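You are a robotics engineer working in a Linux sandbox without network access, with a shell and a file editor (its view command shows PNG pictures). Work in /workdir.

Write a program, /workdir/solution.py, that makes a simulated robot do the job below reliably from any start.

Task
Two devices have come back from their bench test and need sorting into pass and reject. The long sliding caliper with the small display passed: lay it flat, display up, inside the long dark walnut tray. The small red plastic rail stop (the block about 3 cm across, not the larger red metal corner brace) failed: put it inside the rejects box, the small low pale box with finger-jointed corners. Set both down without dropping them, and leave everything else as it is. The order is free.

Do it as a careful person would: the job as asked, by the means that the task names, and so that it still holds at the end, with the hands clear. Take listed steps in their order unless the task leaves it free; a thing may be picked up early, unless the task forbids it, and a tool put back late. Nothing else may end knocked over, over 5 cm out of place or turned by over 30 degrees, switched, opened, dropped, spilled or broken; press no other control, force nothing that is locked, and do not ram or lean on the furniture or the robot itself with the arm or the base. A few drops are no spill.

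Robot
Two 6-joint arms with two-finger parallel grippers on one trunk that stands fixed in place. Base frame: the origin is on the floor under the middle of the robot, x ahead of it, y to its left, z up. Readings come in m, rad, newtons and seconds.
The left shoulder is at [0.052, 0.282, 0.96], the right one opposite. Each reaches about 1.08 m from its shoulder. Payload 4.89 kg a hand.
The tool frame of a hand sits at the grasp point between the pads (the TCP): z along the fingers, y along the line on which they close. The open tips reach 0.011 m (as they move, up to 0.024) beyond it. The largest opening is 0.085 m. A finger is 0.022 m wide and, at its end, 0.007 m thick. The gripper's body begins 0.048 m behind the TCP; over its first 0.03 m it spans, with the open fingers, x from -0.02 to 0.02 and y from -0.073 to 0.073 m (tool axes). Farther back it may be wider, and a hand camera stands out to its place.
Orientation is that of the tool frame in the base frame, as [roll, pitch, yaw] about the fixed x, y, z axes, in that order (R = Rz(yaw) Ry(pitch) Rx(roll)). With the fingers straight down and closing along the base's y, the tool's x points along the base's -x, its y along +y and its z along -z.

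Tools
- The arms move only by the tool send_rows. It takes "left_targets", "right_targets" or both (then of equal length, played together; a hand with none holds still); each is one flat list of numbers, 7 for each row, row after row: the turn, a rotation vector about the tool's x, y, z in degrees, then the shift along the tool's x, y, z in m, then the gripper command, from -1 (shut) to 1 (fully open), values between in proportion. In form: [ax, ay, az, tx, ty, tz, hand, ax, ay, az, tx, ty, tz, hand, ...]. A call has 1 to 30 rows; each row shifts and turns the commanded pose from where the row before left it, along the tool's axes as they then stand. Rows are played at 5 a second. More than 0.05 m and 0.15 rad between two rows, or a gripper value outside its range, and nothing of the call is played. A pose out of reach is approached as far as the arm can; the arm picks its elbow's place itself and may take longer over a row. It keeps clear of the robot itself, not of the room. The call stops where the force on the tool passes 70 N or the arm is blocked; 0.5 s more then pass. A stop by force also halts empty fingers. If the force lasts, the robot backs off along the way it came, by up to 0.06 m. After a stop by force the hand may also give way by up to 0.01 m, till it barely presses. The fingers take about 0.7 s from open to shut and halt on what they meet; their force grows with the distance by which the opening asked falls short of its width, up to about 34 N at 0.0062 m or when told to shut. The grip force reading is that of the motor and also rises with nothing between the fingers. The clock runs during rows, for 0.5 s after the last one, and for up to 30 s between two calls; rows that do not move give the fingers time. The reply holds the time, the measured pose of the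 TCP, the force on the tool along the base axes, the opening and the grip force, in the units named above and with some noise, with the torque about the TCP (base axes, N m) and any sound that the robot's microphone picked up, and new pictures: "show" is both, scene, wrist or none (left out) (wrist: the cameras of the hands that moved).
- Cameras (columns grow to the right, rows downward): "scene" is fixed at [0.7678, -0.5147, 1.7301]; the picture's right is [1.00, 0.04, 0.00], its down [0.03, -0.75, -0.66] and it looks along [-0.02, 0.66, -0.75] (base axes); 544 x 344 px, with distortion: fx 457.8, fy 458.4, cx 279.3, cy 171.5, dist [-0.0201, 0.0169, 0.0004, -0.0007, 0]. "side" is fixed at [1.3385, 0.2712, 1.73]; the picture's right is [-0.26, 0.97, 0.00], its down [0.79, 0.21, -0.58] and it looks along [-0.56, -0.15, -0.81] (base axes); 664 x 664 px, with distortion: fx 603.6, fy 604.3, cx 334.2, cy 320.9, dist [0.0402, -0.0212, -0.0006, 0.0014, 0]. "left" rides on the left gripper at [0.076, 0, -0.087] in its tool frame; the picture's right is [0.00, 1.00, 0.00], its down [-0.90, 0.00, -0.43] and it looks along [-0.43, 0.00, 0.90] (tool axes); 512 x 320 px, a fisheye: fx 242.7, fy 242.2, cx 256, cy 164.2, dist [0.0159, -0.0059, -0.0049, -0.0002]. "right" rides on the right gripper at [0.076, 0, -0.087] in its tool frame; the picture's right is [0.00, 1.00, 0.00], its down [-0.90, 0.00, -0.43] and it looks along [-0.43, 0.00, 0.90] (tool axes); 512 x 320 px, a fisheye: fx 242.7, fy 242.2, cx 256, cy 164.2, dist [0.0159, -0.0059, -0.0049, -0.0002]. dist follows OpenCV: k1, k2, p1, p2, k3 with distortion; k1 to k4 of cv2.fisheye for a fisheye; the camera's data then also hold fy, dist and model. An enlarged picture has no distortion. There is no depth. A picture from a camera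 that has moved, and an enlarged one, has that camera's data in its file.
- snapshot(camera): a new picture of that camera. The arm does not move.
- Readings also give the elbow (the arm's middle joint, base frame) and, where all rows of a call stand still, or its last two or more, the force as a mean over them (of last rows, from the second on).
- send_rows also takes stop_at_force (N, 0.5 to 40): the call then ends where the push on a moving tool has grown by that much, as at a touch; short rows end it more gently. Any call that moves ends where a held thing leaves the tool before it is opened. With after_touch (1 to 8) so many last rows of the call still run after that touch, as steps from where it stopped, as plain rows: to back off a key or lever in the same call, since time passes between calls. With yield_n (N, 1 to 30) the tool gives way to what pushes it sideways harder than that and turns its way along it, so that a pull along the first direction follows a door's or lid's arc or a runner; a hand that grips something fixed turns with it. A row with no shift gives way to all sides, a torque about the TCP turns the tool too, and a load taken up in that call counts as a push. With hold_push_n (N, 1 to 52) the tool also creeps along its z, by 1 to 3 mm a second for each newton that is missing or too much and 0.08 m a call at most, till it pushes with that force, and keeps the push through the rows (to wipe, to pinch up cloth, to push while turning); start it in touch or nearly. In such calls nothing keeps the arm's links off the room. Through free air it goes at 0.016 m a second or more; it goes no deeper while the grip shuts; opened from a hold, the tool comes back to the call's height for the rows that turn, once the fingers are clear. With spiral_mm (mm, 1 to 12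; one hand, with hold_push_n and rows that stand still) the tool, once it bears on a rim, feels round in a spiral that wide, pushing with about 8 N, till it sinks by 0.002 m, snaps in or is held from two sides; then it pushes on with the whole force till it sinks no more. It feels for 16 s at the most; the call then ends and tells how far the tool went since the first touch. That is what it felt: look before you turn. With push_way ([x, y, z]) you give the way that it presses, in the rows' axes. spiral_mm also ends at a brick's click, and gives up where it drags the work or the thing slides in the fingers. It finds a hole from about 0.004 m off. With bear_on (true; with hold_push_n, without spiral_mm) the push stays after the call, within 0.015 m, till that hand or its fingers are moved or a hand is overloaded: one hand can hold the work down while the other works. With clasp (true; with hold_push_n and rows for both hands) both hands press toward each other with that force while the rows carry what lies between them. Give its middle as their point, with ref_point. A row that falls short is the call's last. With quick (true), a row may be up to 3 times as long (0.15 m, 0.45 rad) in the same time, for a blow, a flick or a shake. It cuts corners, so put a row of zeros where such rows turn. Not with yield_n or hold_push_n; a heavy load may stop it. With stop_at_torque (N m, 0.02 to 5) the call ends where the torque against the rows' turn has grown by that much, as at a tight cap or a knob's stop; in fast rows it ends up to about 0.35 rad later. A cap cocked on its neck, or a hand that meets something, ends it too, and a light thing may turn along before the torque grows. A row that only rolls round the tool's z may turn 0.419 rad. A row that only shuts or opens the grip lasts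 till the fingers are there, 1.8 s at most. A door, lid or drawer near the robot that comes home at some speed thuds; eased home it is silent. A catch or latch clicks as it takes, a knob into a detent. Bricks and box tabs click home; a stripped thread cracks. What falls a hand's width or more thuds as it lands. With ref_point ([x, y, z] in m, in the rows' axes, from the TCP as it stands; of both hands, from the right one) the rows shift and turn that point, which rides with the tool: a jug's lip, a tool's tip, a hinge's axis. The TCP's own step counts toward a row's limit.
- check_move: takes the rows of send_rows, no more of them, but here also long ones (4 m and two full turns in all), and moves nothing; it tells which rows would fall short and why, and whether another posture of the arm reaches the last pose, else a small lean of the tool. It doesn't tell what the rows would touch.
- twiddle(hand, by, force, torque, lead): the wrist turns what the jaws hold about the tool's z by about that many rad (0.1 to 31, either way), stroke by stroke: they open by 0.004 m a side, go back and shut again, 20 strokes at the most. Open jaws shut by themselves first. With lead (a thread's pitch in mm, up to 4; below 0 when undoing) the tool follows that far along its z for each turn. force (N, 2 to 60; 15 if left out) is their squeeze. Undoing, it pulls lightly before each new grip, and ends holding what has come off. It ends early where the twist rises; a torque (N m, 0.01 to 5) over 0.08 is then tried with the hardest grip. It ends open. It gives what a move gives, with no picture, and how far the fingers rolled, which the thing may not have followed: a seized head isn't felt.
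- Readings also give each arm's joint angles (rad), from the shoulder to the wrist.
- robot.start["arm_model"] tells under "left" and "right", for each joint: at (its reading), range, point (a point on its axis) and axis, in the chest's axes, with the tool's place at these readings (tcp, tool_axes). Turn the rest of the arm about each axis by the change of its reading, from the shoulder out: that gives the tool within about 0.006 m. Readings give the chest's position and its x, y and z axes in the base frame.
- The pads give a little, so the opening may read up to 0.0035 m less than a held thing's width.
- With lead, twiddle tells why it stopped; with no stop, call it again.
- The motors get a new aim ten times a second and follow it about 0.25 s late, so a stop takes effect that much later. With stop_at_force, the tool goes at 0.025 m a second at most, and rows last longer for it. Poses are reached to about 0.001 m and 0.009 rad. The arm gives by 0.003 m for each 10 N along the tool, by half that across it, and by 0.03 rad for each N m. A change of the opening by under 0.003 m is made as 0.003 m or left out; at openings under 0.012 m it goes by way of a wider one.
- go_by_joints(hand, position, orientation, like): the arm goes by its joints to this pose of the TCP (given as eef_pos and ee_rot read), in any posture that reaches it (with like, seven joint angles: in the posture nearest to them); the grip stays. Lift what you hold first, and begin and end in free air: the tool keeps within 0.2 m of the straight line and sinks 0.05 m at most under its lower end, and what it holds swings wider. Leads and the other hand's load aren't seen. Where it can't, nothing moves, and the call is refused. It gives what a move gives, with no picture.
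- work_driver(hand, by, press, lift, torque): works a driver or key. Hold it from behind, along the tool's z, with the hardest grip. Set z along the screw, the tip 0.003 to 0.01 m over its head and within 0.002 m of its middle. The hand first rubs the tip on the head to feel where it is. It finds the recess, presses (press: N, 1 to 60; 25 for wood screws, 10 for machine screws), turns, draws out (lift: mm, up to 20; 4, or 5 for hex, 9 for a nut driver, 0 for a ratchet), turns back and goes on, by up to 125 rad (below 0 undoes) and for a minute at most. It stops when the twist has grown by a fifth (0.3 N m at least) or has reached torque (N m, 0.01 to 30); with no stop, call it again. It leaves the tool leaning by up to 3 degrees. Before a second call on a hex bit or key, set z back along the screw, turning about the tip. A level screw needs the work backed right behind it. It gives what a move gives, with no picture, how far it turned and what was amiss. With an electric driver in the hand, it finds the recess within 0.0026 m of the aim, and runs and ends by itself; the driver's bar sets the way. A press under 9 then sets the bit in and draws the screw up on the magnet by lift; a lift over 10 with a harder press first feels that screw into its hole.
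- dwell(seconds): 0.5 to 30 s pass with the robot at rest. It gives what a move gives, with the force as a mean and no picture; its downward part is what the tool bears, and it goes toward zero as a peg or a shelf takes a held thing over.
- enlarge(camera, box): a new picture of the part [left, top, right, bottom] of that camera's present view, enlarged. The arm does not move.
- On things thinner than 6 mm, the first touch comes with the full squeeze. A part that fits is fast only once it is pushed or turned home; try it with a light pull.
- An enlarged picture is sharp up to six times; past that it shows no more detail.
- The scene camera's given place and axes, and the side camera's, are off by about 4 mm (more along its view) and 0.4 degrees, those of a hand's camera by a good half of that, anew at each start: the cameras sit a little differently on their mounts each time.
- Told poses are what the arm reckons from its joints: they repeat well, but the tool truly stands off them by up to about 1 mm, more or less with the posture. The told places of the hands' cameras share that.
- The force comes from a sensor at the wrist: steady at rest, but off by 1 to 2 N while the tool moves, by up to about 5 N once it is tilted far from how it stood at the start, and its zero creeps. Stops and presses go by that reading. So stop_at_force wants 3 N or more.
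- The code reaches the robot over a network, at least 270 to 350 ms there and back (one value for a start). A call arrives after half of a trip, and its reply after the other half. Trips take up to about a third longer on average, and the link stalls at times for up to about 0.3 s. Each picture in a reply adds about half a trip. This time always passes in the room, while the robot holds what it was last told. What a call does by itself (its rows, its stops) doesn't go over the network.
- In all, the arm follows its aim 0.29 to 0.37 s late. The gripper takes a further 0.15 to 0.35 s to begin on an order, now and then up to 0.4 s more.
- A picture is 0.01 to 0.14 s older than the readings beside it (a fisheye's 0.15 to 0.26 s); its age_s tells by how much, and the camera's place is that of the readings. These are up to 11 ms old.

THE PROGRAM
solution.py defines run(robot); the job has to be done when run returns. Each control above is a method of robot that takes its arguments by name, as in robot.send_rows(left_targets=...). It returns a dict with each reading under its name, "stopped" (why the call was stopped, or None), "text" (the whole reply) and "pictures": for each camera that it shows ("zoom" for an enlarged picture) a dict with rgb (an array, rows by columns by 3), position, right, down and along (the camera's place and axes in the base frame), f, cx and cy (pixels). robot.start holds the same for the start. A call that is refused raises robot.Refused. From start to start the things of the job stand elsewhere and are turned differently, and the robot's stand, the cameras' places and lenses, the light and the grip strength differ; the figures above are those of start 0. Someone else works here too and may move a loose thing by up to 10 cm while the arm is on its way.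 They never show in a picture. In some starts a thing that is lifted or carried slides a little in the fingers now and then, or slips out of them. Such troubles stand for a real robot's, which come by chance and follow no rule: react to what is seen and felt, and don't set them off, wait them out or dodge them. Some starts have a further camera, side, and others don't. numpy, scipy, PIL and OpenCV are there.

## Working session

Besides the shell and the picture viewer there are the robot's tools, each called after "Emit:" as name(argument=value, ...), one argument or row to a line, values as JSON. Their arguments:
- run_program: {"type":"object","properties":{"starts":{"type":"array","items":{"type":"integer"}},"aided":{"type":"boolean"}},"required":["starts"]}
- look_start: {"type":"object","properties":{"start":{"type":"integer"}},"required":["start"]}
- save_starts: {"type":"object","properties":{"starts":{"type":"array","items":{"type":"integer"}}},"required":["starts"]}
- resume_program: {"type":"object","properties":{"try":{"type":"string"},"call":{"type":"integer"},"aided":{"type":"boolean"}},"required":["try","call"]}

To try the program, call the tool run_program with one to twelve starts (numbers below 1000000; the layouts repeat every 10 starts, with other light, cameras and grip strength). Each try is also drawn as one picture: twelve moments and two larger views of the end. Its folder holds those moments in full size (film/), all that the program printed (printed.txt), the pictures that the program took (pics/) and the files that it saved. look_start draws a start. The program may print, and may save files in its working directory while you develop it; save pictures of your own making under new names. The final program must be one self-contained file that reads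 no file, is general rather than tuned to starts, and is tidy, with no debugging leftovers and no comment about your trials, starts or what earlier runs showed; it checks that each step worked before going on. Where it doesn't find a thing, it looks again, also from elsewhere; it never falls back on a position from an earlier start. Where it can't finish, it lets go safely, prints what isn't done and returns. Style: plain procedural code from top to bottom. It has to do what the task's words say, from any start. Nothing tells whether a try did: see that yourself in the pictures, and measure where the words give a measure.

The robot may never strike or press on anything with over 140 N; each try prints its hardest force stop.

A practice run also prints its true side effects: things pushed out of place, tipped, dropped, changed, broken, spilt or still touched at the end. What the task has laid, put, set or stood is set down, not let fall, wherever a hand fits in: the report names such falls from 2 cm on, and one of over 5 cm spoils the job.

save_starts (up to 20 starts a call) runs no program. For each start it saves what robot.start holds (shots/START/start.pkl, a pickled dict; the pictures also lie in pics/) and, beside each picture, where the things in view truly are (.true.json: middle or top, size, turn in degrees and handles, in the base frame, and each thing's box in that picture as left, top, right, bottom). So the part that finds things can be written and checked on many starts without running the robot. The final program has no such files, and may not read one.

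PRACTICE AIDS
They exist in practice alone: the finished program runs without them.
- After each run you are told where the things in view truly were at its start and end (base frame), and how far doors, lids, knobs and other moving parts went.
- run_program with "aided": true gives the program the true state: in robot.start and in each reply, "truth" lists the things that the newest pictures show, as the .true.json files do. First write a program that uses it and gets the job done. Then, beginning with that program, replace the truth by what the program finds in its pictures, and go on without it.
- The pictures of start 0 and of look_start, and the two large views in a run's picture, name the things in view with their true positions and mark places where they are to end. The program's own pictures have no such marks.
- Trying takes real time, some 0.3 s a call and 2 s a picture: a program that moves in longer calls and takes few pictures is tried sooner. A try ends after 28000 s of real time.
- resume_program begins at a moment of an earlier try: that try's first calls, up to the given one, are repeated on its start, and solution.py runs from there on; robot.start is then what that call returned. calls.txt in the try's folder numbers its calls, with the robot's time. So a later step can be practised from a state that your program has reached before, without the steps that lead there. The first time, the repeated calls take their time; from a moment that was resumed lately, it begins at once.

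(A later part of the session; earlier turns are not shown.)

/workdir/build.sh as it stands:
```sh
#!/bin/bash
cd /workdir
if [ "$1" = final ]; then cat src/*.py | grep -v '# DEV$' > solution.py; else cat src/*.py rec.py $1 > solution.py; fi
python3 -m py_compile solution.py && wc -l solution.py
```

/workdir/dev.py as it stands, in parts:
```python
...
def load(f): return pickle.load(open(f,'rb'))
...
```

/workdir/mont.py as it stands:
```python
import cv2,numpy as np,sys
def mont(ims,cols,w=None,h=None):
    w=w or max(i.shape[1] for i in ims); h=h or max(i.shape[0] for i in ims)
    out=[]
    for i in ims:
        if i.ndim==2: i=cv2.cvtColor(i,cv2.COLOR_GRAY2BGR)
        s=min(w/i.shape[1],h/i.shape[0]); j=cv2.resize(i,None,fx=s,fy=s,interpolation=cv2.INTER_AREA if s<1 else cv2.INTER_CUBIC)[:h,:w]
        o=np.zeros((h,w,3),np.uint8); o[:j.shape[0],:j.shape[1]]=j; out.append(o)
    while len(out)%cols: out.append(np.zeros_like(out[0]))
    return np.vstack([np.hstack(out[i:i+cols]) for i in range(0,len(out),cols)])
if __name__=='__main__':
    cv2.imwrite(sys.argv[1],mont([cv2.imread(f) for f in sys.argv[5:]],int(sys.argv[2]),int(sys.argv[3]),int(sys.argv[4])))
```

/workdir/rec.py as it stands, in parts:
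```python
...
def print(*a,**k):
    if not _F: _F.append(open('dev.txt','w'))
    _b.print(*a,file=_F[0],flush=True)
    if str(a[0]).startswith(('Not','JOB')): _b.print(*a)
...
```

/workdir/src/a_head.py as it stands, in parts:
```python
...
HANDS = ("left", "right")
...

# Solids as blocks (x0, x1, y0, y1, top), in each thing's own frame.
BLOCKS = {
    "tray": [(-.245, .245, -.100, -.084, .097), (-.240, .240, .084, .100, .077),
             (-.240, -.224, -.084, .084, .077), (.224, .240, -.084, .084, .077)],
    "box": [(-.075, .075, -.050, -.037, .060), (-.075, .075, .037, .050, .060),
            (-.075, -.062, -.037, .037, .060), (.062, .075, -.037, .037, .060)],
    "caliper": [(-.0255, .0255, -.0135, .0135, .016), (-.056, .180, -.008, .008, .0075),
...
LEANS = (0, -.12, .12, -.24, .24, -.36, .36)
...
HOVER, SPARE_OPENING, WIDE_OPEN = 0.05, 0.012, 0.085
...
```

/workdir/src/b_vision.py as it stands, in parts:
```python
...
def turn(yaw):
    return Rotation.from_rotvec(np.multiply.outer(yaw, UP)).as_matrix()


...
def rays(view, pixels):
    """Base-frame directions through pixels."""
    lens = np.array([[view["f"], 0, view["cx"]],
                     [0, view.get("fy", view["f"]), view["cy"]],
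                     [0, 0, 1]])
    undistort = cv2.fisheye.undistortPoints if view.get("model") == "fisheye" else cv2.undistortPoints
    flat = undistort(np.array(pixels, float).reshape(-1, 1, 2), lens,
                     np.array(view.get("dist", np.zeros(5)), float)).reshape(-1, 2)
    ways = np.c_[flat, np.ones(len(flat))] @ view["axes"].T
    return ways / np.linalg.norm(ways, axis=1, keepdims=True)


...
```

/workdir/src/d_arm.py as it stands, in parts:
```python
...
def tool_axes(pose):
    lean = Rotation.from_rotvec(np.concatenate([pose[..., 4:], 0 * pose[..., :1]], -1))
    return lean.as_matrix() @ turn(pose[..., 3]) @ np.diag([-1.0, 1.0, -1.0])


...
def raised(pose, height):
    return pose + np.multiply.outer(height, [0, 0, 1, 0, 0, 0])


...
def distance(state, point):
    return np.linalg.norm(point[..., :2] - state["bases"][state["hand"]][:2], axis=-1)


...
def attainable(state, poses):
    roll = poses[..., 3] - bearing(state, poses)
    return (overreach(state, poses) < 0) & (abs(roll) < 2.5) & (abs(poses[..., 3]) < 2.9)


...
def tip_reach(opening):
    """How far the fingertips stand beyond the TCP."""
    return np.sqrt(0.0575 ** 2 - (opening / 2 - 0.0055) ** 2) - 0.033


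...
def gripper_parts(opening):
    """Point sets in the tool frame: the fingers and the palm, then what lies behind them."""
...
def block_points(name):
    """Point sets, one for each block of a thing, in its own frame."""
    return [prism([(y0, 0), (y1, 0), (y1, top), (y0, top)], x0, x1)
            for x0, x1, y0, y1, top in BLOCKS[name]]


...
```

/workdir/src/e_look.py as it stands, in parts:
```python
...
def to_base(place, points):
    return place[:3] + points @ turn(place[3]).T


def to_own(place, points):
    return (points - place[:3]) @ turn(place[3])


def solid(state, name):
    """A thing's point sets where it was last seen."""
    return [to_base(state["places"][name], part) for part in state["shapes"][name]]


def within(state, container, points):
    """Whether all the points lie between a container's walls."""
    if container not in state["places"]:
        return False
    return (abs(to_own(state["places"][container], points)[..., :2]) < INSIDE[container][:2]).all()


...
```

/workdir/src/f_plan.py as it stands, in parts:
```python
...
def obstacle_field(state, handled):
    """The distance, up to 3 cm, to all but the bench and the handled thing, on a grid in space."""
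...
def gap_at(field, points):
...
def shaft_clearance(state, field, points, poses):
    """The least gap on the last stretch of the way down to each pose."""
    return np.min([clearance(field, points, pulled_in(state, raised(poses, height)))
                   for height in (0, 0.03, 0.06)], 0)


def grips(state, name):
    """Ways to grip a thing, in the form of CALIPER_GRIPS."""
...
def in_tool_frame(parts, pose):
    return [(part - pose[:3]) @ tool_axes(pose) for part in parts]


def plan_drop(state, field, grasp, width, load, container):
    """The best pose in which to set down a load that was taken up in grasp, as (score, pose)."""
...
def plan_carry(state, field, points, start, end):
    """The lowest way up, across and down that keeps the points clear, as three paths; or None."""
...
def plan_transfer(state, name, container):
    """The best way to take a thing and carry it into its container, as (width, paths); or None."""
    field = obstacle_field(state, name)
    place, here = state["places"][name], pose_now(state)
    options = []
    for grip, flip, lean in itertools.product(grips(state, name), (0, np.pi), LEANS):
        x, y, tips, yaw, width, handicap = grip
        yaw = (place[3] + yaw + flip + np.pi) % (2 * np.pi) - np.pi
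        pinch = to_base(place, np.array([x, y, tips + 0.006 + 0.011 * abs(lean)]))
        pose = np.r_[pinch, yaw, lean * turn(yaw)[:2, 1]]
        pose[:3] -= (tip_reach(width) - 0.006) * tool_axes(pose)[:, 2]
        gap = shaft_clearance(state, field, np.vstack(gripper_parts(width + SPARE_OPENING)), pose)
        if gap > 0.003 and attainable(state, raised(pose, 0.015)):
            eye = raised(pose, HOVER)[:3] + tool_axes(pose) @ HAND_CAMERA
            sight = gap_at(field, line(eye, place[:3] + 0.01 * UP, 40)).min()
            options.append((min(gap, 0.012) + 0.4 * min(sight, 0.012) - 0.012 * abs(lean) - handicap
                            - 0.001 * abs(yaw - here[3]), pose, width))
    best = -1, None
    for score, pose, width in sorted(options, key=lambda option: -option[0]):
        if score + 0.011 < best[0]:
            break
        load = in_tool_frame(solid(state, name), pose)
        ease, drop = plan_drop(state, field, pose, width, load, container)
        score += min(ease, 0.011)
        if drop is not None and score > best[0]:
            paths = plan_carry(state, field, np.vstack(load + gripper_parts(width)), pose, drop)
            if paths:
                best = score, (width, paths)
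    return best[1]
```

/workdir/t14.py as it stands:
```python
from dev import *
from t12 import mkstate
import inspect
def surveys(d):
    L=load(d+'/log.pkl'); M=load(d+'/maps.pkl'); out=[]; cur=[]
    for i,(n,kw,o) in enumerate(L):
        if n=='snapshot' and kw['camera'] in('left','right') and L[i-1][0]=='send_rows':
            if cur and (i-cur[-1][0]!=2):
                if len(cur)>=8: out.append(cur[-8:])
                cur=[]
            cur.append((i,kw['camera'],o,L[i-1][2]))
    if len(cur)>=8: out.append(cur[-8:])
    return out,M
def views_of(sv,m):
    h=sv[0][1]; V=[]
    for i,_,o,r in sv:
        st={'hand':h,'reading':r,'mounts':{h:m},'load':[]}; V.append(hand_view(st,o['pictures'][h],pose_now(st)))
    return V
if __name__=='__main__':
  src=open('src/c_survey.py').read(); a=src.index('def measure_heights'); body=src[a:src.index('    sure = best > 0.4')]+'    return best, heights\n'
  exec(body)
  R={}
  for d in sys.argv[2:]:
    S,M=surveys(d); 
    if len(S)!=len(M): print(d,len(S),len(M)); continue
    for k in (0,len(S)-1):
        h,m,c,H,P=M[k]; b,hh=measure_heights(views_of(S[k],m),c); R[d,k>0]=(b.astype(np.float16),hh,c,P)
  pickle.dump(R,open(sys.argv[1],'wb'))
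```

```bash
cd /workdir; python3 - <<'E'
s=open('src/a_head.py').read()
a='''(-.245, .245, -.100, -.084, .097), (-.240, .240, .084, .100, .077),'''
assert a in s
s=s.replace(a,'''(-.245, .245, -.100, -.084, .097), (-.245, .245, .084, .100, .097),''')
s=s.replace("# Solids as blocks (x0, x1, y0, y1, top), in each thing's own frame.","# Blocks (x0, x1, y0, y1, top) that enclose each thing, in its own frame.")
open('src/a_head.py','w').write(s)
s=open('src/b_vision.py').read()
a='''    undistort = cv2.fisheye.undistortPoints if view.get("model") == "fisheye" else cv2.undistortPoints
'''
s=s.replace(a,'''    undistort = (cv2.fisheye if view.get("model") == "fisheye" else cv2).undistortPoints
''')
open('src/b_vision.py','w').write(s)
E
cat > t19.py <<'E'
from dev import *
def mkstate(d,k):
    M=load(d+'/maps.pkl'); L=load(d+'/log.pkl'); h,m,c,H,P=M[k]; s=L[0][2]
    st={'reading':s,'hand':h,'bases':{x:np.add(s['chest position'],s['arm_model'][x]['point'][0]) for x in HANDS},'places':dict(P),'shapes':{n:block_points(n) for n in BLOCKS},'clutter':(c,H.astype(np.float32)),'blocked':[]}
    return st
if __name__=='__main__':
    st=mkstate('runs/012_start46',0); st['places']['stop']=np.array([0.70508221,0.09454636,0.86,5.23598776]); name='stop'
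    print(st['hand'])
    field=obstacle_field(st,name); place=st['places'][name]; out=[]
    for grip, flip, lean in itertools.product(grips(st, name), (0, np.pi), LEANS):
        x, y, tips, yaw, width, handicap = grip
        yaw = (place[3] + yaw + flip + np.pi) % (2 * np.pi) - np.pi
        pinch = to_base(place, np.array([x, y, tips + 0.006 + 0.011 * abs(lean)]))
        pose = np.r_[pinch, yaw, lean * turn(yaw)[:2, 1]]
        pose[:3] -= (tip_reach(width) - 0.006) * tool_axes(pose)[:, 2]
        gap = shaft_clearance(st, field, np.vstack(gripper_parts(width + SPARE_OPENING)), pose)
        if gap>0.001:
            ld=in_tool_frame(solid(st,name),pose); e,dr=plan_drop(st,field,pose,width,ld,'box')
            pa=None if dr is None else plan_carry(st,field,np.vstack(ld+gripper_parts(width)),pose,dr) is not None
            print('yaw %.2f lean %.2f w %.3f h %.3f gap %.4f att %s ease %.4f carry %s'%(yaw,lean,width,handicap,gap,attainable(st,raised(pose,.015)),e,pa))
E
python3 t19.py
```

```text
left
yaw -1.05 lean 0.24 w 0.028 h 0.000 gap 0.0025 att True ease 0.0051 carry True
yaw -1.05 lean 0.36 w 0.028 h 0.000 gap 0.0025 att True ease 0.0009 carry True
yaw 2.09 lean -0.24 w 0.028 h 0.000 gap 0.0025 att False ease 0.0024 carry True
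yaw 2.09 lean -0.36 w 0.028 h 0.000 gap 0.0025 att False ease 0.0025 carry True
yaw -1.35 lean 0.00 w 0.036 h 0.011 gap 0.0015 att True ease 0.0023 carry True
yaw -1.35 lean 0.12 w 0.036 h 0.011 gap 0.0015 att True ease 0.0020 carry True
yaw -1.35 lean 0.24 w 0.036 h 0.011 gap 0.0015 att True ease 0.0030 carry True
yaw -1.35 lean 0.36 w 0.036 h 0.011 gap 0.0015 att True ease -0.0010 carry True
yaw 1.79 lean 0.00 w 0.036 h 0.011 gap 0.0015 att True ease -0.0028 carry True
yaw 1.79 lean -0.12 w 0.036 h 0.011 gap 0.0015 att True ease 0.0006 carry True
yaw 1.79 lean -0.24 w 0.036 h 0.011 gap 0.0015 att True ease 0.0004 carry True
yaw 1.79 lean -0.36 w 0.036 h 0.011 gap 0.0015 att True ease -0.0007 carry True
yaw -1.60 lean 0.24 w 0.041 h 0.019 gap 0.0015 att True ease 0.0010 carry True
yaw -1.60 lean 0.36 w 0.041 h 0.019 gap 0.0015 att True ease -1.0000 carry None
yaw 1.54 lean -0.24 w 0.041 h 0.019 gap 0.0015 att True ease -1.0000 carry None
yaw 1.54 lean -0.36 w 0.041 h 0.019 gap 0.0015 att True ease -1.0000 carry None
yaw 1.07 lean -0.12 w 0.042 h 0.019 gap 0.0015 att True ease -1.0000 carry None
yaw 1.07 lean -0.24 w 0.042 h 0.019 gap 0.0015 att True ease -1.0000 carry None
yaw 1.07 lean -0.36 w 0.042 h 0.019 gap 0.0045 att True ease -1.0000 carry None
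yaw -2.07 lean 0.12 w 0.042 h 0.019 gap 0.0015 att True ease 0.0001 carry True
yaw -2.07 lean 0.24 w 0.042 h 0.019 gap 0.0015 att True ease 0.0000 carry True
yaw -2.07 lean 0.36 w 0.042 h 0.019 gap 0.0045 att True ease -1.0000 carry None
```

```bash
cd /workdir; python3 - <<'E'
s=open('src/f_plan.py').read()
a='''        if gap > 0.003 and attainable(state, raised(pose, 0.015)):
'''
assert a in s
s=s.replace(a,'''        if gap > 0.001 and attainable(state, raised(pose, 0.015)):
''')
a='''            options.append((min(gap, 0.012) + 0.4 * min(sight, 0.012) - 0.012 * abs(lean) - handicap
                            - 0.001 * abs(yaw - here[3]), pose, width))
'''
assert a in s
s=s.replace(a,'''            handicap += 0.012 * abs(lean) + 0.001 * abs(yaw - here[3]) + 0.015 * (gap < 0.003)
            options.append((min(gap, 0.012) + 0.4 * min(sight, 0.012) - handicap, pose, width))
''')
open('src/f_plan.py','w').write(s)
E
head -40 t16.py | cut -c1-170; echo ----; head -30 t17.py | cut -c1-170
```

```text
from dev import *
from t12 import mkstate
from t15 import R,post
rng=np.random.default_rng(int(sys.argv[1])); name=sys.argv[2]; cont={'stop':'box','caliper':'tray'}[name]
bad=0;n=0;sk=0
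for (d,last),(b,h,c,P) in R.items():
    if last!=(name=='caliper') or int(d.split('start')[1])%2!=int(sys.argv[1])%2: continue
    s=int(d.split('start')[1]); st=mkstate(s); st['places']=dict(P); st['clutter']=c,post(b,h,c,P,.4,.25,120)
    T=true_places(s%10); f=obstacle_field(st,name); k=0; tries=0
    while k<int(sys.argv[3]) and tries<400:
        tries+=1
        a=rng.uniform(0,6.3); r=rng.uniform(.04,.1); mover=sys.argv[4]
        p=T[mover]+[r*np.cos(a),r*np.sin(a),0,rng.uniform(-.2,.2)]; st['places']=dict(P); st['places'][mover]=p
        f=obstacle_field(st,mover) if mover!=name else f
        pts=np.vstack(solid(st,mover))
        if gap_at(f,pts).min()<0.008 or to_own(T['tray'],pts)[:,0].min()<-0.30 or within(st,'box',p[:3]) and mover!='box' or within(st,'tray',p[:3]): continue
        k+=1; n+=1; t=time.time()
        hands=sorted(st['bases'],key=lambda h:max(distance({**st,'hand':h},st['places'][q]) for q in (name,cont)))
        for hand in hands:
            st['hand']=hand; g=plan_grasp(st,name,cont)
            if g: break
        dt=time.time()-t
        skew=g and abs((g[0][3]-st['places'][name][3]+np.pi/4)%(np.pi/2)-np.pi/4)>0.1
        sk+=bool(skew)
        if g is None or skew or dt>8 or hand!=hands[0]: print(s,p.round(3),'gap',gap_at(f,pts).min().round(3),hand==hands[0],g and g[0].round(3),'skew' if skew else '',f'
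print(bad,'none',sk,'skew of',n)
----
from dev import *
from t14 import surveys,views_of
for d in sys.argv[1:]:
    S,M=surveys(d); s=int(d.split('start')[1]); T=true_places(s%10); line=d[-8:]
    for k in (0,len(S)-1):
        h,m,c,H,P=M[k]; V=views_of(S[k],m); line+=' ||'
        for name in ('tray','box','caliper'):
            step,ys,_=SEARCH[name]; yaws=np.radians(np.arange(0,180 if name=='box' else 360,ys))
            g=match_outline(name,V[::2],c,0.86,SWEEP[name],step,yaws,1.3*step); pk=peaks(*g,c,0.86,step,12)
            lim={'tray':.12,'box':.04,'caliper':.015}[name]
            tr=[sc for sc,p in pk if np.linalg.norm(p[:2]-T[name][:2])<lim]; fa=[(sc,p) for sc,p in pk if np.linalg.norm(p[:2]-T[name][:2])>=lim][:2]
            line+=f' {name[0]} {max(tr+[0]):.2f}/{fa[0][0] if fa else 0:.2f}>{max([refine_outline(name,V,p)[0] for _,p in fa]+[0]):.2f}'
    print(line,flush=True)
```

```bash
cd /workdir; cat > t20.py <<'E'
from t19 import *
rng=np.random.default_rng(int(sys.argv[1])); n=bad=far=0
for d in sorted(glob.glob('runs/012_*'))[int(sys.argv[1])%2::2]:
    st=mkstate(d,0); P=dict(st['places']); k=0
    while k<int(sys.argv[2]):
        st['places']=dict(P); del st['places']['stop']
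        tr=P['tray']
        b=to_base(tr,np.array([rng.uniform(-.12,.06),rng.uniform(-.29,-.18),0])); st['places']['box']=np.r_[b,rng.uniform(0,np.pi)]
        if gap_at(obstacle_field(st,'box'),np.vstack(solid(st,'box'))).min()<0.002: continue
        f=obstacle_field(st,'stop')
        for _ in range(50):
            s=to_base(tr,np.array([rng.uniform(-.28,-.06),rng.uniform(-.33,-.12),0])); st['places']['stop']=np.r_[s,rng.uniform(0,6.28)]
            g=gap_at(f,np.vstack(solid(st,'stop'))).min()
            if g>=0.008 and not within(st,'box',s): break
        else: continue
        k+=1;n+=1;t=time.time()
        ends=np.array([s,b]); hands=sorted(HANDS,key=lambda h:distance({**st,'hand':h},ends).max())
        for h in hands:
            st['hand']=h; p=plan_transfer(st,'stop','box')
            if p: break
        far+=h!=hands[0]; bad+=p is None
        if p is None or h!=hands[0] or time.time()-t>10: print(d[-2:],to_own(tr,s).round(3),to_own(tr,b).round(3),'gap %.3f'%g,h==hands[0],p is not None,'%.1fs'%(time.time()-t),flush=True)
print(n,bad,far)
E
(OMP_NUM_THREADS=1 timeout 560 python3 t20.py 0 16 > v/a.txt 2>&1 &  OMP_NUM_THREADS=1 timeout 560 python3 t20.py 1 16 > v/b.txt 2>&1; wait); cat v/a.txt v/b.txt
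```

```text
44 [-0.236 -0.196  0.   ] [ 0.049 -0.247  0.   ] gap 0.030 False True 6.5s
96 0 1
43 [-0.076 -0.199  0.   ] [ 0.037 -0.244  0.   ] gap 0.015 False True 3.1s
96 0 1
```

```bash
cd /workdir; ./build.sh final; grep -n "DEV\|print(\|open(\|pickle\|truth" solution.py; awk 'length>100{print FNR": "length}' solution.py; python3 - <<'E'
import ast,re
src=open('solution.py').read(); t=ast.parse(src)
names=[n.name for n in t.body if isinstance(n,ast.FunctionDef)]+[x.id for n in t.body if isinstance(n,ast.Assign) for tg in n.targets for x in ast.walk(tg) if isinstance(x,ast.Name)]
print('unused:',[n for n in names if len(re.findall(r'\b'+n+r'\b',src))<2])
E
sed -n '/the job$/,$p' solution.py
```

```text
1030 solution.py
1026:        print(f"The robot refused a call: {refusal}")
1030:        print(f"Not done: the {name} was not seen to lie in the {container}.")
184: 101
697: 101
917: 101
unused: []
# ---------------------------------------------------------------- the job

def take_hand(state, hand):
    """Work on with this hand, the other one drawn back."""
    state["hand"] = "left" if hand == "right" else "right"
    rest(state)
    state["hand"] = hand


def seek(state, name, container):
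    """Survey until a thing and its container are both seen, from elsewhere if need be."""
    places = state["places"]
    cameras = [camera for camera in ("scene", "side") if camera in state["robot"].start["pictures"]]
    for attempt, (ahead, inward) in enumerate(LOOKOUTS):
        rough = {known: place[:3] for known, place in places.items()}
        lost = name not in places or container not in places
        if lost:
            rest(state)
            rough = {**glance(state, cameras[attempt % len(cameras)]), **rough}
        ends = np.array([rough[end] for end in (name, container) if end in rough] or [rough["box"]])
        near, far = sorted(HANDS, key=lambda hand: distance({**state, "hand": hand}, ends).max())
        take_hand(state, far if state["far_hand"] else near)
        spot = ends.mean(0)
        if lost:
            spot += [ahead, -inward if state["hand"] == "left" else inward, 0]
        explore(state, spot)
        if name in places and container in places:
            if np.linalg.norm((places[name] + places[container])[:2] / 2 - spot[:2]) < 0.15:
                return True
    return False


def stowed(state, name, container):
    """Whether the thing was last seen between the container's walls."""
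    points = np.vstack(solid(state, name))
    return within(state, container, points.mean(0) if name == "stop" else points)


def approach(state, name, container):
    """Hover over a thing until a close look bears the plan out; gives that plan, or None."""
    for _ in range(4):
        plan = plan_transfer(state, name, container)
        if plan is None:
            state["far_hand"] = not state["far_hand"]
            return None
        width, (up, _, _) = plan
        hover = pulled_in(state, raised(up[0], HOVER))
        miss = pose_now(state) - hover
        if np.linalg.norm(miss[:3]) < 0.03 and np.linalg.norm(miss[3:]) < 0.3:
            state["opening"][state["hand"]] = width + SPARE_OPENING
            return plan if follow(state, [hover], 0.01, stop_at_force=6) else None
        if not (travel(state, hover, width + SPARE_OPENING) and look_closely(state, name)):
            return None
    return None


def holding(state):
    return opening_now(state) > 0.004


def take(state, name, width, grasp):
    """Come down on a grasp and close the fingers; True if they hold the thing."""
    follow(state, pulled_in(state, line(pose_now(state), grasp))[1:], 0.003, stop_at_force=4)
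    if np.linalg.norm((pose_now(state) - grasp)[:3]) > 0.003:
        return False
    set_opening(state, 0)
    state["load"] = in_tool_frame(solid(state, name), grasp)
    return 0.62 * width < opening_now(state) < width + 0.005


def set_down(state, path):
    """Lower the load along a path until it bears on something; True if that is at the path's end."""
    end = path[-1]
    above = np.vstack([path[path[:, 2] > end[2] + 0.015], raised(end, 0.015)])
    follow(state, above, 0.005, stop_at_force=5)
    if holding(state):
        here = pose_now(state)
        follow(state, [raised(here, end[2] - 0.015 - here[2])], 0.0015, stop_at_force=3)
    return holding(state) and np.linalg.norm((pose_now(state) - end)[:3]) < 0.016


def still_there(state, container):
    """Whether the box, which is light and leaves little room, stands where it was seen."""
    if container != "box":
        return True
    before = np.vstack(solid(state, container))
    seen = look_closely(state, container)
    return seen and abs(np.vstack(solid(state, container)) - before).max() < 0.007


def carry(state, container, paths):
    """Take the load into its container till it rests there; failing that, back the way it came."""
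    up, across, down = paths
    moved = all(follow(state, path[1:], 0.005, stop_at_force=6) and holding(state)
                for path in (up, across))
    if moved and still_there(state, container) and set_down(state, down):
        return True
    set_opening(state, 0)
    if holding(state):
        state["blocked"].append(down[-1])
        route = np.vstack(paths)
        reached = np.linalg.norm((route - pose_now(state))[:, :3], axis=1).argmin()
        set_down(state, route[reached::-1])
    return False


def let_go(state, name, width, grasp):
    """Open the fingers a little and draw them up clear, noting where the thing is left."""
    pose, place = pose_now(state), state["places"][name]
    left = pose[:3] + tool_axes(pose) @ in_tool_frame([place[:3]], grasp)[0]
    state["places"][name] = np.r_[left[:2], support(state, left), place[3] + pose[3] - grasp[3]]
    state["load"] = []
    set_opening(state, width + SPARE_OPENING)
    rise(state, pose[2] + 0.07, step=0.005, stop_at_force=8)


def confirm(state, name, container):
    """Look down into a container; True if the thing lies in it."""
    places = state["places"]
    if name not in places or container not in places:
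        return False
    heading = bearing(state, places[name])
    over = places[name][:2] + 0.02 * turn(heading)[:2, 0]
    travel(state, pulled_in(state, np.r_[over, HIGH, heading, 0, 0]))
    if not look_closely(state, container):
        return False
    if name == "caliper":
        return look_closely(state, name) and stowed(state, name, container)
    view = hand_view(state, *snapshot(state))
    return any(within(state, container, ray_at(view, blob.mean(0), BENCH + 0.02))
               for blob in red_blobs(view, RED_LEVELS[-1]))


def put_away(state, name, container):
    """Bring a thing into its container; True once it is seen there."""
    state["far_hand"], state["blocked"] = False, []
    for _ in range(6):
        if not seek(state, name, container):
            return False
        if stowed(state, name, container):
            return True
        plan = approach(state, name, container)
        if plan:
            width, paths = plan
            placed = take(state, name, width, paths[0][0]) and carry(state, container, paths)
            let_go(state, name, width, paths[0][0])
            if placed and confirm(state, name, container):
                return True
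    return False


def stand_down(state):
    """Lower whatever is held until it bears on something, and let go of it."""
    if state["load"] and holding(state):
        width, here = opening_now(state), pose_now(state)
        follow(state, [raised(here, BENCH - here[2])], 0.002, stop_at_force=3)
        set_opening(state, width + SPARE_OPENING)
    state["load"] = []
    rise(state, HIGH, step=0.005, stop_at_force=8)


def run(robot):
    state = {"robot": robot, "reading": robot.start, "bases": {}, "homes": {}, "opening": {},
             "mounts": {}, "load": [], "surveys": 0, "places": {},
             "shapes": {name: block_points(name) for name in BLOCKS}}
    for hand in HANDS:
        first_joint = robot.start["arm_model"][hand]["point"][0]
        state["hand"] = hand
        state["bases"][hand] = np.add(robot.start["chest position"], first_joint)
        state["homes"][hand] = pose_now(state)
        state["opening"][hand] = WIDE_OPEN

    undone = list(JOBS)
    try:
        for name, container in JOBS:
            put_away(state, name, container)
        for name, container in JOBS[::-1]:
            if confirm(state, name, container) or put_away(state, name, container):
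                undone.remove((name, container))
    except robot.Refused as refusal:
        print(f"The robot refused a call: {refusal}")
        stand_down(state)
    rest(state)
    for name, container in undone:
        print(f"Not done: the {name} was not seen to lie in the {container}.")
```

Emit:
run_program(
  starts=[1100,2201,3302,4403,5504,6605,7706,8807,9908,11009],
)

```text
start 1100: the program ran to its end; ended at 302 s after 101 calls; force stops 0; side effects: none; picture: runs/013_start1100/film.png
truly, at the start (base frame, m): caliper middle [0.858, 0.088, 0.863], turned 0.0 degrees; walnut tray middle [0.908, 0.232, 0.909], turned 0.0 degrees; red rail stop middle [0.676, -0.057, 0.875], turned -45.0 degrees; finger-jointed box top [0.91, 0.038, 0.865], turned -176.0 degrees; thin lath middle [0.714, -0.222, 0.866], turned 5.0 degrees; inner runner rail middle [0.795, -0.22, 0.89], slid to 0.0 (shut 0.0, open 0.14); spruce slat middle [0.752, -0.27, 0.865], turned 13.0 degrees; drawer runner middle [0.796, -0.22, 0.89], turned -21.0 degrees; small plywood box middle [0.735, 0.475, 0.96], turned 0.0 degrees; stained rail middle [0.802, -0.178, 0.871], turned 0.0 degrees; tapered strip middle [0.758, -0.33, 0.869], turned 6.0 degrees; plywood beam middle [0.845, 0.372, 0.897], turned 0.0 degrees; caliper slider middle [0.796, 0.098, 0.868], slid to 0.016 (shut 0.0, open 0.135); squat block middle [0.885, -0.25, 0.873], turned 90.0 degrees
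truly, at the end (base frame, m): caliper middle [0.839, 0.252, 0.87], turned 9.0 degrees; walnut tray middle [0.908, 0.232, 0.909], turned 0.0 degrees; red rail stop middle [0.92, 0.044, 0.88], turned -85.0 degrees; finger-jointed box top [0.91, 0.038, 0.865], turned -176.0 degrees; thin lath middle [0.714, -0.222, 0.866], turned 5.0 degrees; small plywood box middle [0.735, 0.475, 0.96], turned 0.0 degrees; spruce slat middle [0.752, -0.27, 0.865], turned 13.0 degrees
truly, parts that move: inner runner rail slides from 0 (shut) to 140 (open) mm: 0 at the start, 0 to 0 on the way, 0 at the end; caliper slider slides from 0 (shut) to 135 (open) mm: 16 at the start, 16 to 16.1 on the way, 16.1 at the end

start 2201: the program ran to its end; ended at 305 s after 102 calls; force stops 0; side effects: none; picture: runs/013_start2201/film.png
truly, at the start (base frame, m): caliper middle [0.858, 0.038, 0.863], turned 0.0 degrees; walnut tray middle [0.908, 0.182, 0.909], turned 0.0 degrees; red rail stop middle [0.635, -0.036, 0.875], turned -58.0 degrees; finger-jointed box top [0.938, -0.008, 0.865], turned -179.0 degrees; thin lath middle [0.714, -0.272, 0.866], turned 5.0 degrees; inner runner rail middle [0.795, -0.27, 0.89], slid to 0.0 (shut 0.0, open 0.14); drawer runner middle [0.796, -0.27, 0.89], turned -21.0 degrees; spruce slat middle [0.752, -0.32, 0.865], turned 13.0 degrees; stained rail middle [0.802, -0.228, 0.871], turned 0.0 degrees; small plywood box middle [0.735, 0.425, 0.96], turned 0.0 degrees; tapered strip middle [0.758, -0.38, 0.869], turned 6.0 degrees; caliper slider middle [0.796, 0.048, 0.868], slid to 0.016 (shut 0.0, open 0.135); plywood beam middle [0.845, 0.322, 0.897], turned 0.0 degrees
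truly, at the end (base frame, m): caliper middle [0.845, 0.203, 0.87], turned 9.0 degrees; walnut tray middle [0.908, 0.182, 0.909], turned 0.0 degrees; red rail stop middle [0.962, -0.013, 0.88], turned -92.0 degrees; finger-jointed box top [0.938, -0.008, 0.865], turned -179.0 degrees; small plywood box middle [0.735, 0.425, 0.96], turned 0.0 degrees; thin lath middle [0.714, -0.272, 0.866], turned 5.0 degrees
truly, parts that move: inner runner rail slides from 0 (shut) to 140 (open) mm: 0 at the start, 0 to 0 on the way, 0 at the end; caliper slider slides from 0 (shut) to 135 (open) mm: 16 at the start, 16 to 16.1 on the way, 16.1 at the end

start 3302: the program ran to its end; ended at 232 s after 78 calls; force stops 0; side effects: none; picture: runs/013_start3302/film.png
truly, at the start (base frame, m): caliper middle [0.598, -0.615, 0.863], turned -45.0 degrees; walnut tray middle [0.736, -0.548, 0.909], turned -45.0 degrees; red rail stop middle [0.362, -0.547, 0.875], turned 161.0 degrees; finger-jointed box top [0.541, -0.72, 0.865], turned -139.0 degrees; caliper slider middle [0.561, -0.564, 0.868], slid to 0.016 (shut 0.0, open 0.135); finger-jointed box middle [0.541, -0.72, 0.89], turned -139.0 degrees; stained rail middle [0.372, -0.764, 0.871], turned -45.0 degrees; thin lath middle [0.278, -0.732, 0.866], turned -40.0 degrees; inner runner rail middle [0.336, -0.788, 0.89], slid to 0.0 (shut 0.0, open 0.14); drawer runner middle [0.337, -0.789, 0.89], turned -66.0 degrees; small plywood box middle [0.785, -0.254, 0.96], turned -45.0 degrees
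truly, at the end (base frame, m): caliper middle [0.701, -0.477, 0.869], turned -46.0 degrees; walnut tray middle [0.736, -0.548, 0.909], turned -45.0 degrees; red rail stop middle [0.537, -0.716, 0.88], turned 132.0 degrees; finger-jointed box top [0.541, -0.72, 0.865], turned -139.0 degrees; finger-jointed box middle [0.541, -0.72, 0.89], turned -139.0 degrees; caliper slider middle [0.666, -0.425, 0.874], slid to 0.016 (shut 0.0, open 0.135); stained rail middle [0.372, -0.764, 0.871], turned -45.0 degrees; thin lath middle [0.278, -0.732, 0.866], turned -40.0 degrees; inner runner rail middle [0.336, -0.788, 0.89], slid to 0.0 (shut 0.0, open 0.14); drawer runner middle [0.337, -0.789, 0.89], turned -66.0 degrees
truly, parts that move: caliper slider slides from 0 (shut) to 135 (open) mm: 16 at the start, 16 to 16 on the way, 16 at the end; inner runner rail slides from 0 (shut) to 140 (open) mm: 0 at the start, 0 to 0 on the way, 0 at the end

start 4403: the program ran to its end; ended at 292 s after 102 calls; force stops 0; side effects: none; picture: runs/013_start4403/film.png
truly, at the start (base frame, m): caliper middle [0.858, 0.088, 0.863], turned 0.0 degrees; walnut tray middle [0.908, 0.232, 0.909], turned 0.0 degrees; red rail stop middle [0.796, -0.04, 0.875], turned 114.0 degrees; finger-jointed box top [0.896, -0.035, 0.865], turned -79.0 degrees; thin lath middle [0.714, -0.222, 0.866], turned 5.0 degrees; spruce slat middle [0.752, -0.27, 0.865], turned 13.0 degrees; inner runner rail middle [0.795, -0.22, 0.89], slid to 0.0 (shut 0.0, open 0.14); drawer runner middle [0.796, -0.22, 0.89], turned -21.0 degrees; small plywood box middle [0.735, 0.475, 0.96], turned 0.0 degrees; stained rail middle [0.802, -0.178, 0.871], turned 0.0 degrees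; caliper slider middle [0.796, 0.098, 0.868], slid to 0.016 (shut 0.0, open 0.135); tapered strip middle [0.758, -0.33, 0.869], turned 6.0 degrees; plywood beam middle [0.845, 0.372, 0.897], turned 0.0 degrees; finger-jointed box middle [0.896, -0.035, 0.89], turned -79.0 degrees
truly, at the end (base frame, m): caliper middle [0.831, 0.257, 0.87], turned -2.0 degrees; walnut tray middle [0.908, 0.232, 0.909], turned 0.0 degrees; red rail stop middle [0.894, -0.036, 0.88], turned 102.0 degrees; finger-jointed box top [0.896, -0.035, 0.865], turned -79.0 degrees; thin lath middle [0.714, -0.222, 0.866], turned 5.0 degrees; small plywood box middle [0.735, 0.475, 0.96], turned 0.0 degrees; caliper slider middle [0.77, 0.269, 0.874], slid to 0.0159 (shut 0.0, open 0.135); spruce slat middle [0.752, -0.27, 0.865], turned 13.0 degrees
truly, parts that move: inner runner rail slides from 0 (shut) to 140 (open) mm: 0 at the start, 0 to 0 on the way, 0 at the end; caliper slider slides from 0 (shut) to 135 (open) mm: 16 at the start, 15.9 to 16 on the way, 15.9 at the end

start 5504: the program ran to its end; ended at 249 s after 81 calls; force stops 0; side effects: none; picture: runs/013_start5504/film.png
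truly, at the start (base frame, m): caliper middle [0.858, 0.088, 0.863], turned 0.0 degrees; walnut tray middle [0.908, 0.232, 0.909], turned 0.0 degrees; red rail stop middle [0.766, -0.049, 0.875], turned -140.0 degrees; finger-jointed box top [0.897, -0.006, 0.865], turned 46.0 degrees; small plywood box middle [0.735, 0.475, 0.96], turned 0.0 degrees; thin lath middle [0.714, -0.222, 0.866], turned 5.0 degrees; plywood beam middle [0.845, 0.372, 0.897], turned 0.0 degrees; spruce slat middle [0.752, -0.27, 0.865], turned 13.0 degrees; inner runner rail middle [0.795, -0.22, 0.89], slid to 0.0 (shut 0.0, open 0.14); drawer runner middle [0.796, -0.22, 0.89], turned -21.0 degrees; caliper slider middle [0.796, 0.098, 0.868], slid to 0.016 (shut 0.0, open 0.135); stained rail middle [0.802, -0.178, 0.871], turned 0.0 degrees; tapered strip middle [0.758, -0.33, 0.869], turned 6.0 degrees
truly, at the end (base frame, m): caliper middle [0.83, 0.258, 0.87], turned -1.0 degrees; walnut tray middle [0.908, 0.232, 0.909], turned 0.0 degrees; red rail stop middle [0.905, 0.008, 0.88], turned 146.0 degrees; finger-jointed box top [0.897, -0.006, 0.865], turned 46.0 degrees; small plywood box middle [0.735, 0.475, 0.96], turned 0.0 degrees; thin lath middle [0.714, -0.222, 0.866], turned 5.0 degrees; caliper slider middle [0.769, 0.269, 0.874], slid to 0.016 (shut 0.0, open 0.135); spruce slat middle [0.752, -0.27, 0.865], turned 13.0 degrees
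truly, parts that move: inner runner rail slides from 0 (shut) to 140 (open) mm: 0 at the start, 0 to 0 on the way, 0 at the end; caliper slider slides from 0 (shut) to 135 (open) mm: 16 at the start, 16 to 16 on the way, 16 at the end

start 6605: the program ran to its end; ended at 298 s after 102 calls; force stops 0; side effects: none; picture: runs/013_start6605/film.png
truly, at the start (base frame, m): caliper middle [0.858, 0.038, 0.863], turned 0.0 degrees; walnut tray middle [0.908, 0.182, 0.909], turned 0.0 degrees; red rail stop middle [0.817, -0.093, 0.875], turned 133.0 degrees; finger-jointed box top [0.92, -0.05, 0.865], turned 90.0 degrees; thin lath middle [0.714, -0.272, 0.866], turned 5.0 degrees; inner runner rail middle [0.795, -0.27, 0.89], slid to 0.0 (shut 0.0, open 0.14); drawer runner middle [0.796, -0.27, 0.89], turned -21.0 degrees; spruce slat middle [0.752, -0.32, 0.865], turned 13.0 degrees; stained rail middle [0.802, -0.228, 0.871], turned 0.0 degrees; tapered strip middle [0.758, -0.38, 0.869], turned 6.0 degrees; squat block middle [0.885, -0.3, 0.873], turned 90.0 degrees; small plywood box middle [0.735, 0.425, 0.96], turned 0.0 degrees; caliper slider middle [0.796, 0.048, 0.868], slid to 0.016 (shut 0.0, open 0.135); finger-jointed box middle [0.92, -0.05, 0.89], turned 90.0 degrees; clipped box side middle [0.913, -0.428, 0.902], turned -3.0 degrees; pine block middle [0.96, -0.323, 0.883], turned 0.0 degrees
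truly, at the end (base frame, m): caliper middle [0.832, 0.21, 0.87], turned -1.0 degrees; walnut tray middle [0.908, 0.182, 0.909], turned 0.0 degrees; red rail stop middle [0.91, -0.051, 0.88], turned 90.0 degrees; finger-jointed box top [0.92, -0.05, 0.865], turned 90.0 degrees; thin lath middle [0.714, -0.272, 0.866], turned 5.0 degrees; small plywood box middle [0.735, 0.425, 0.96], turned 0.0 degrees; spruce slat middle [0.752, -0.32, 0.865], turned 13.0 degrees; inner runner rail middle [0.795, -0.27, 0.89], slid to 0.0 (shut 0.0, open 0.14); drawer runner middle [0.796, -0.27, 0.89], turned -21.0 degrees
truly, parts that move: inner runner rail slides from 0 (shut) to 140 (open) mm: 0 at the start, 0 to 0 on the way, 0 at the end; caliper slider slides from 0 (shut) to 135 (open) mm: 16 at the start, 15.9 to 16 on the way, 15.9 at the end

start 7706: the program ran to its end; ended at 232 s after 79 calls; force stops 0; side effects: none; picture: runs/013_start7706/film.png
truly, at the start (base frame, m): caliper middle [0.858, 0.088, 0.863], turned 0.0 degrees; walnut tray middle [0.908, 0.232, 0.909], turned 0.0 degrees; red rail stop middle [0.705, 0.096, 0.875], turned -60.0 degrees; finger-jointed box top [0.884, 0.001, 0.865], turned -141.0 degrees; thin lath middle [0.714, -0.222, 0.866], turned 5.0 degrees; inner runner rail middle [0.795, -0.22, 0.89], slid to 0.0 (shut 0.0, open 0.14); drawer runner middle [0.796, -0.22, 0.89], turned -21.0 degrees; spruce slat middle [0.752, -0.27, 0.865], turned 13.0 degrees; stained rail middle [0.802, -0.178, 0.871], turned 0.0 degrees; tapered strip middle [0.758, -0.33, 0.869], turned 6.0 degrees; small plywood box middle [0.735, 0.475, 0.96], turned 0.0 degrees; squat block middle [0.885, -0.25, 0.873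], turned 90.0 degrees; caliper slider middle [0.796, 0.098, 0.868], slid to 0.016 (shut 0.0, open 0.135)
truly, at the end (base frame, m): caliper middle [0.831, 0.259, 0.87], turned -1.0 degrees; walnut tray middle [0.908, 0.232, 0.909], turned 0.0 degrees; red rail stop middle [0.891, 0.009, 0.88], turned -46.0 degrees; finger-jointed box top [0.884, 0.001, 0.865], turned -141.0 degrees; thin lath middle [0.714, -0.222, 0.866], turned 5.0 degrees; small plywood box middle [0.735, 0.475, 0.96], turned 0.0 degrees; spruce slat middle [0.752, -0.27, 0.865], turned 13.0 degrees
truly, parts that move: inner runner rail slides from 0 (shut) to 140 (open) mm: 0 at the start, 0 to 0 on the way, 0 at the end; caliper slider slides from 0 (shut) to 135 (open) mm: 16 at the start, 16 to 16.1 on the way, 16.1 at the end

start 8807: the program ran to its end; ended at 241 s after 81 calls; force stops 0; side effects: none; picture: runs/013_start8807/film.png
truly, at the start (base frame, m): caliper middle [0.858, 0.088, 0.863], turned 0.0 degrees; walnut tray middle [0.908, 0.232, 0.909], turned 0.0 degrees; red rail stop middle [0.652, 0.067, 0.875], turned -164.0 degrees; finger-jointed box top [0.8, -0.052, 0.865], turned 12.0 degrees; thin lath middle [0.714, -0.222, 0.866], turned 5.0 degrees; inner runner rail middle [0.795, -0.22, 0.89], slid to 0.0 (shut 0.0, open 0.14); finger-jointed box middle [0.8, -0.052, 0.89], turned 12.0 degrees; drawer runner middle [0.796, -0.22, 0.89], turned -21.0 degrees; spruce slat middle [0.752, -0.27, 0.865], turned 13.0 degrees; stained rail middle [0.802, -0.178, 0.871], turned 0.0 degrees; small plywood box middle [0.735, 0.475, 0.96], turned 0.0 degrees; tapered strip middle [0.758, -0.33, 0.869], turned 6.0 degrees; caliper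 slider middle [0.796, 0.098, 0.868], slid to 0.016 (shut 0.0, open 0.135)
truly, at the end (base frame, m): caliper middle [0.838, 0.251, 0.87], turned 8.0 degrees; walnut tray middle [0.908, 0.232, 0.909], turned 0.0 degrees; red rail stop middle [0.802, -0.063, 0.88], turned -168.0 degrees; finger-jointed box top [0.8, -0.052, 0.865], turned 12.0 degrees; small plywood box middle [0.735, 0.475, 0.96], turned 0.0 degrees; thin lath middle [0.714, -0.222, 0.866], turned 5.0 degrees
truly, parts that move: inner runner rail slides from 0 (shut) to 140 (open) mm: 0 at the start, 0 to 0 on the way, 0 at the end; caliper slider slides from 0 (shut) to 135 (open) mm: 16 at the start, 16 to 16.1 on the way, 16.1 at the end

start 9908: the program ran to its end; ended at 243 s after 82 calls; force stops 0; side effects: none; picture: runs/013_start9908/film.png
truly, at the start (base frame, m): caliper middle [0.858, 0.038, 0.863], turned 0.0 degrees; walnut tray middle [0.908, 0.182, 0.909], turned 0.0 degrees; red rail stop middle [0.708, -0.007, 0.875], turned -16.0 degrees; finger-jointed box top [0.828, -0.08, 0.865], turned 168.0 degrees; small plywood box middle [0.735, 0.425, 0.96], turned 0.0 degrees; thin lath middle [0.714, -0.272, 0.866], turned 5.0 degrees; inner runner rail middle [0.795, -0.27, 0.89], slid to 0.0 (shut 0.0, open 0.14); drawer runner middle [0.796, -0.27, 0.89], turned -21.0 degrees; spruce slat middle [0.752, -0.32, 0.865], turned 13.0 degrees; stained rail middle [0.802, -0.228, 0.871], turned 0.0 degrees; plywood beam middle [0.845, 0.322, 0.897], turned 0.0 degrees; finger-jointed box middle [0.828, -0.08, 0.89], turned 168.0 degrees; tapered strip middle [0.758, -0.38, 0.869], turned 6.0 degrees; caliper slider middle [0.796, 0.048,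 0.868], slid to 0.016 (shut 0.0, open 0.135); squat block middle [0.885, -0.3, 0.873], turned 90.0 degrees
truly, at the end (base frame, m): caliper middle [0.833, 0.21, 0.87], turned -1.0 degrees; walnut tray middle [0.908, 0.182, 0.909], turned 0.0 degrees; red rail stop middle [0.826, -0.09, 0.88], turned -102.0 degrees; finger-jointed box top [0.828, -0.08, 0.865], turned 168.0 degrees; small plywood box middle [0.735, 0.425, 0.96], turned 0.0 degrees; thin lath middle [0.714, -0.272, 0.866], turned 5.0 degrees; caliper slider middle [0.771, 0.221, 0.874], slid to 0.0161 (shut 0.0, open 0.135); spruce slat middle [0.752, -0.32, 0.865], turned 13.0 degrees
truly, parts that move: inner runner rail slides from 0 (shut) to 140 (open) mm: 0 at the start, 0 to 0 on the way, 0 at the end; caliper slider slides from 0 (shut) to 135 (open) mm: 16 at the start, 16 to 16.1 on the way, 16.1 at the end

start 11009: the program ran to its end; ended at 238 s after 81 calls; force stops 0; side effects: none; picture: runs/013_start11009/film.png
truly, at the start (base frame, m): caliper middle [0.908, 0.038, 0.863], turned 0.0 degrees; walnut tray middle [0.958, 0.182, 0.909], turned 0.0 degrees; red rail stop middle [0.814, -0.035, 0.875], turned -38.0 degrees; finger-jointed box top [0.964, -0.035, 0.865], turned 174.0 degrees; thin lath middle [0.764, -0.272, 0.866], turned 5.0 degrees; small plywood box middle [0.785, 0.425, 0.96], turned 0.0 degrees; spruce slat middle [0.802, -0.32, 0.865], turned 13.0 degrees; inner runner rail middle [0.845, -0.27, 0.89], slid to 0.0 (shut 0.0, open 0.14); drawer runner middle [0.846, -0.27, 0.89], turned -21.0 degrees; stained rail middle [0.852, -0.228, 0.871], turned 0.0 degrees
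truly, at the end (base frame, m): caliper middle [0.887, 0.203, 0.87], turned 9.0 degrees; walnut tray middle [0.958, 0.182, 0.909], turned 0.0 degrees; red rail stop middle [0.979, -0.029, 0.88], turned -15.0 degrees; finger-jointed box top [0.964, -0.035, 0.865], turned 175.0 degrees
truly, parts that move: inner runner rail slides from 0 (shut) to 140 (open) mm: 0 at the start, 0 to 0 on the way, 0 at the end; caliper slider slides from 0 (shut) to 135 (open) mm: 16 at the start, 16 to 16.2 on the way, 16.2 at the end
```

```bash
cd /workdir; ls runs/013_start1100 runs/013_start1100/pics | head -50 | tr '\n' ' '; echo; wc -c runs/013_*/printed.txt | tail -11; python3 - <<'E'
import glob,cv2,numpy as np
from mont import mont
ims=[]
for d in sorted(glob.glob('runs/013_*'),key=lambda d:int(d.split('start')[1])):
    f=sorted(glob.glob(d+'/film/*.png'))[-1]; im=cv2.imread(f); 
    h,w=im.shape[:2]; c=im[int(h*.3):,int(w*.3):int(w*.85)] if not d.endswith('2') else im
    c=cv2.resize(c,(400,320),interpolation=cv2.INTER_CUBIC); cv2.putText(c,d.split('start')[1],(5,20),0,0.7,(0,255,255),2); ims.append(c)
ims+= [np.zeros_like(ims[0])]*2
cv2.imwrite('v/end.png',np.vstack([np.hstack(ims[i:i+4]) for i in (0,4,8)]))
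E
```

```text
runs/013_start1100: calls.txt film film.png pics printed.txt solution.py  runs/013_start1100/pics: 000_left.json 000_left.png 000_right.json 000_right.png 000_scene.json 000_scene.png 000_side.json 000_side.png 002_scene.json 002_scene.png 005_left.json 005_left.png 007_left.json 007_left.png 010_left.json 010_left.png 012_left.json 012_left.png 015_left.json 015_left.png 017_left.json 017_left.png 020_left.json 020_left.png 022_left.json 022_left.png 027_left.json 027_left.png 028_zoom.json 028_zoom.png 032_left.json 032_left.png 034_left.json 034_left.png 037_left.json 037_left.png 039_left.json 039_left.png 042_left.json 042_left.png 044_left.json 
0 runs/013_start1100/printed.txt
0 runs/013_start11009/printed.txt
0 runs/013_start2201/printed.txt
0 runs/013_start3302/printed.txt
0 runs/013_start4403/printed.txt
0 runs/013_start5504/printed.txt
0 runs/013_start6605/printed.txt
0 runs/013_start7706/printed.txt
0 runs/013_start8807/printed.txt
0 runs/013_start9908/printed.txt
0 total
```

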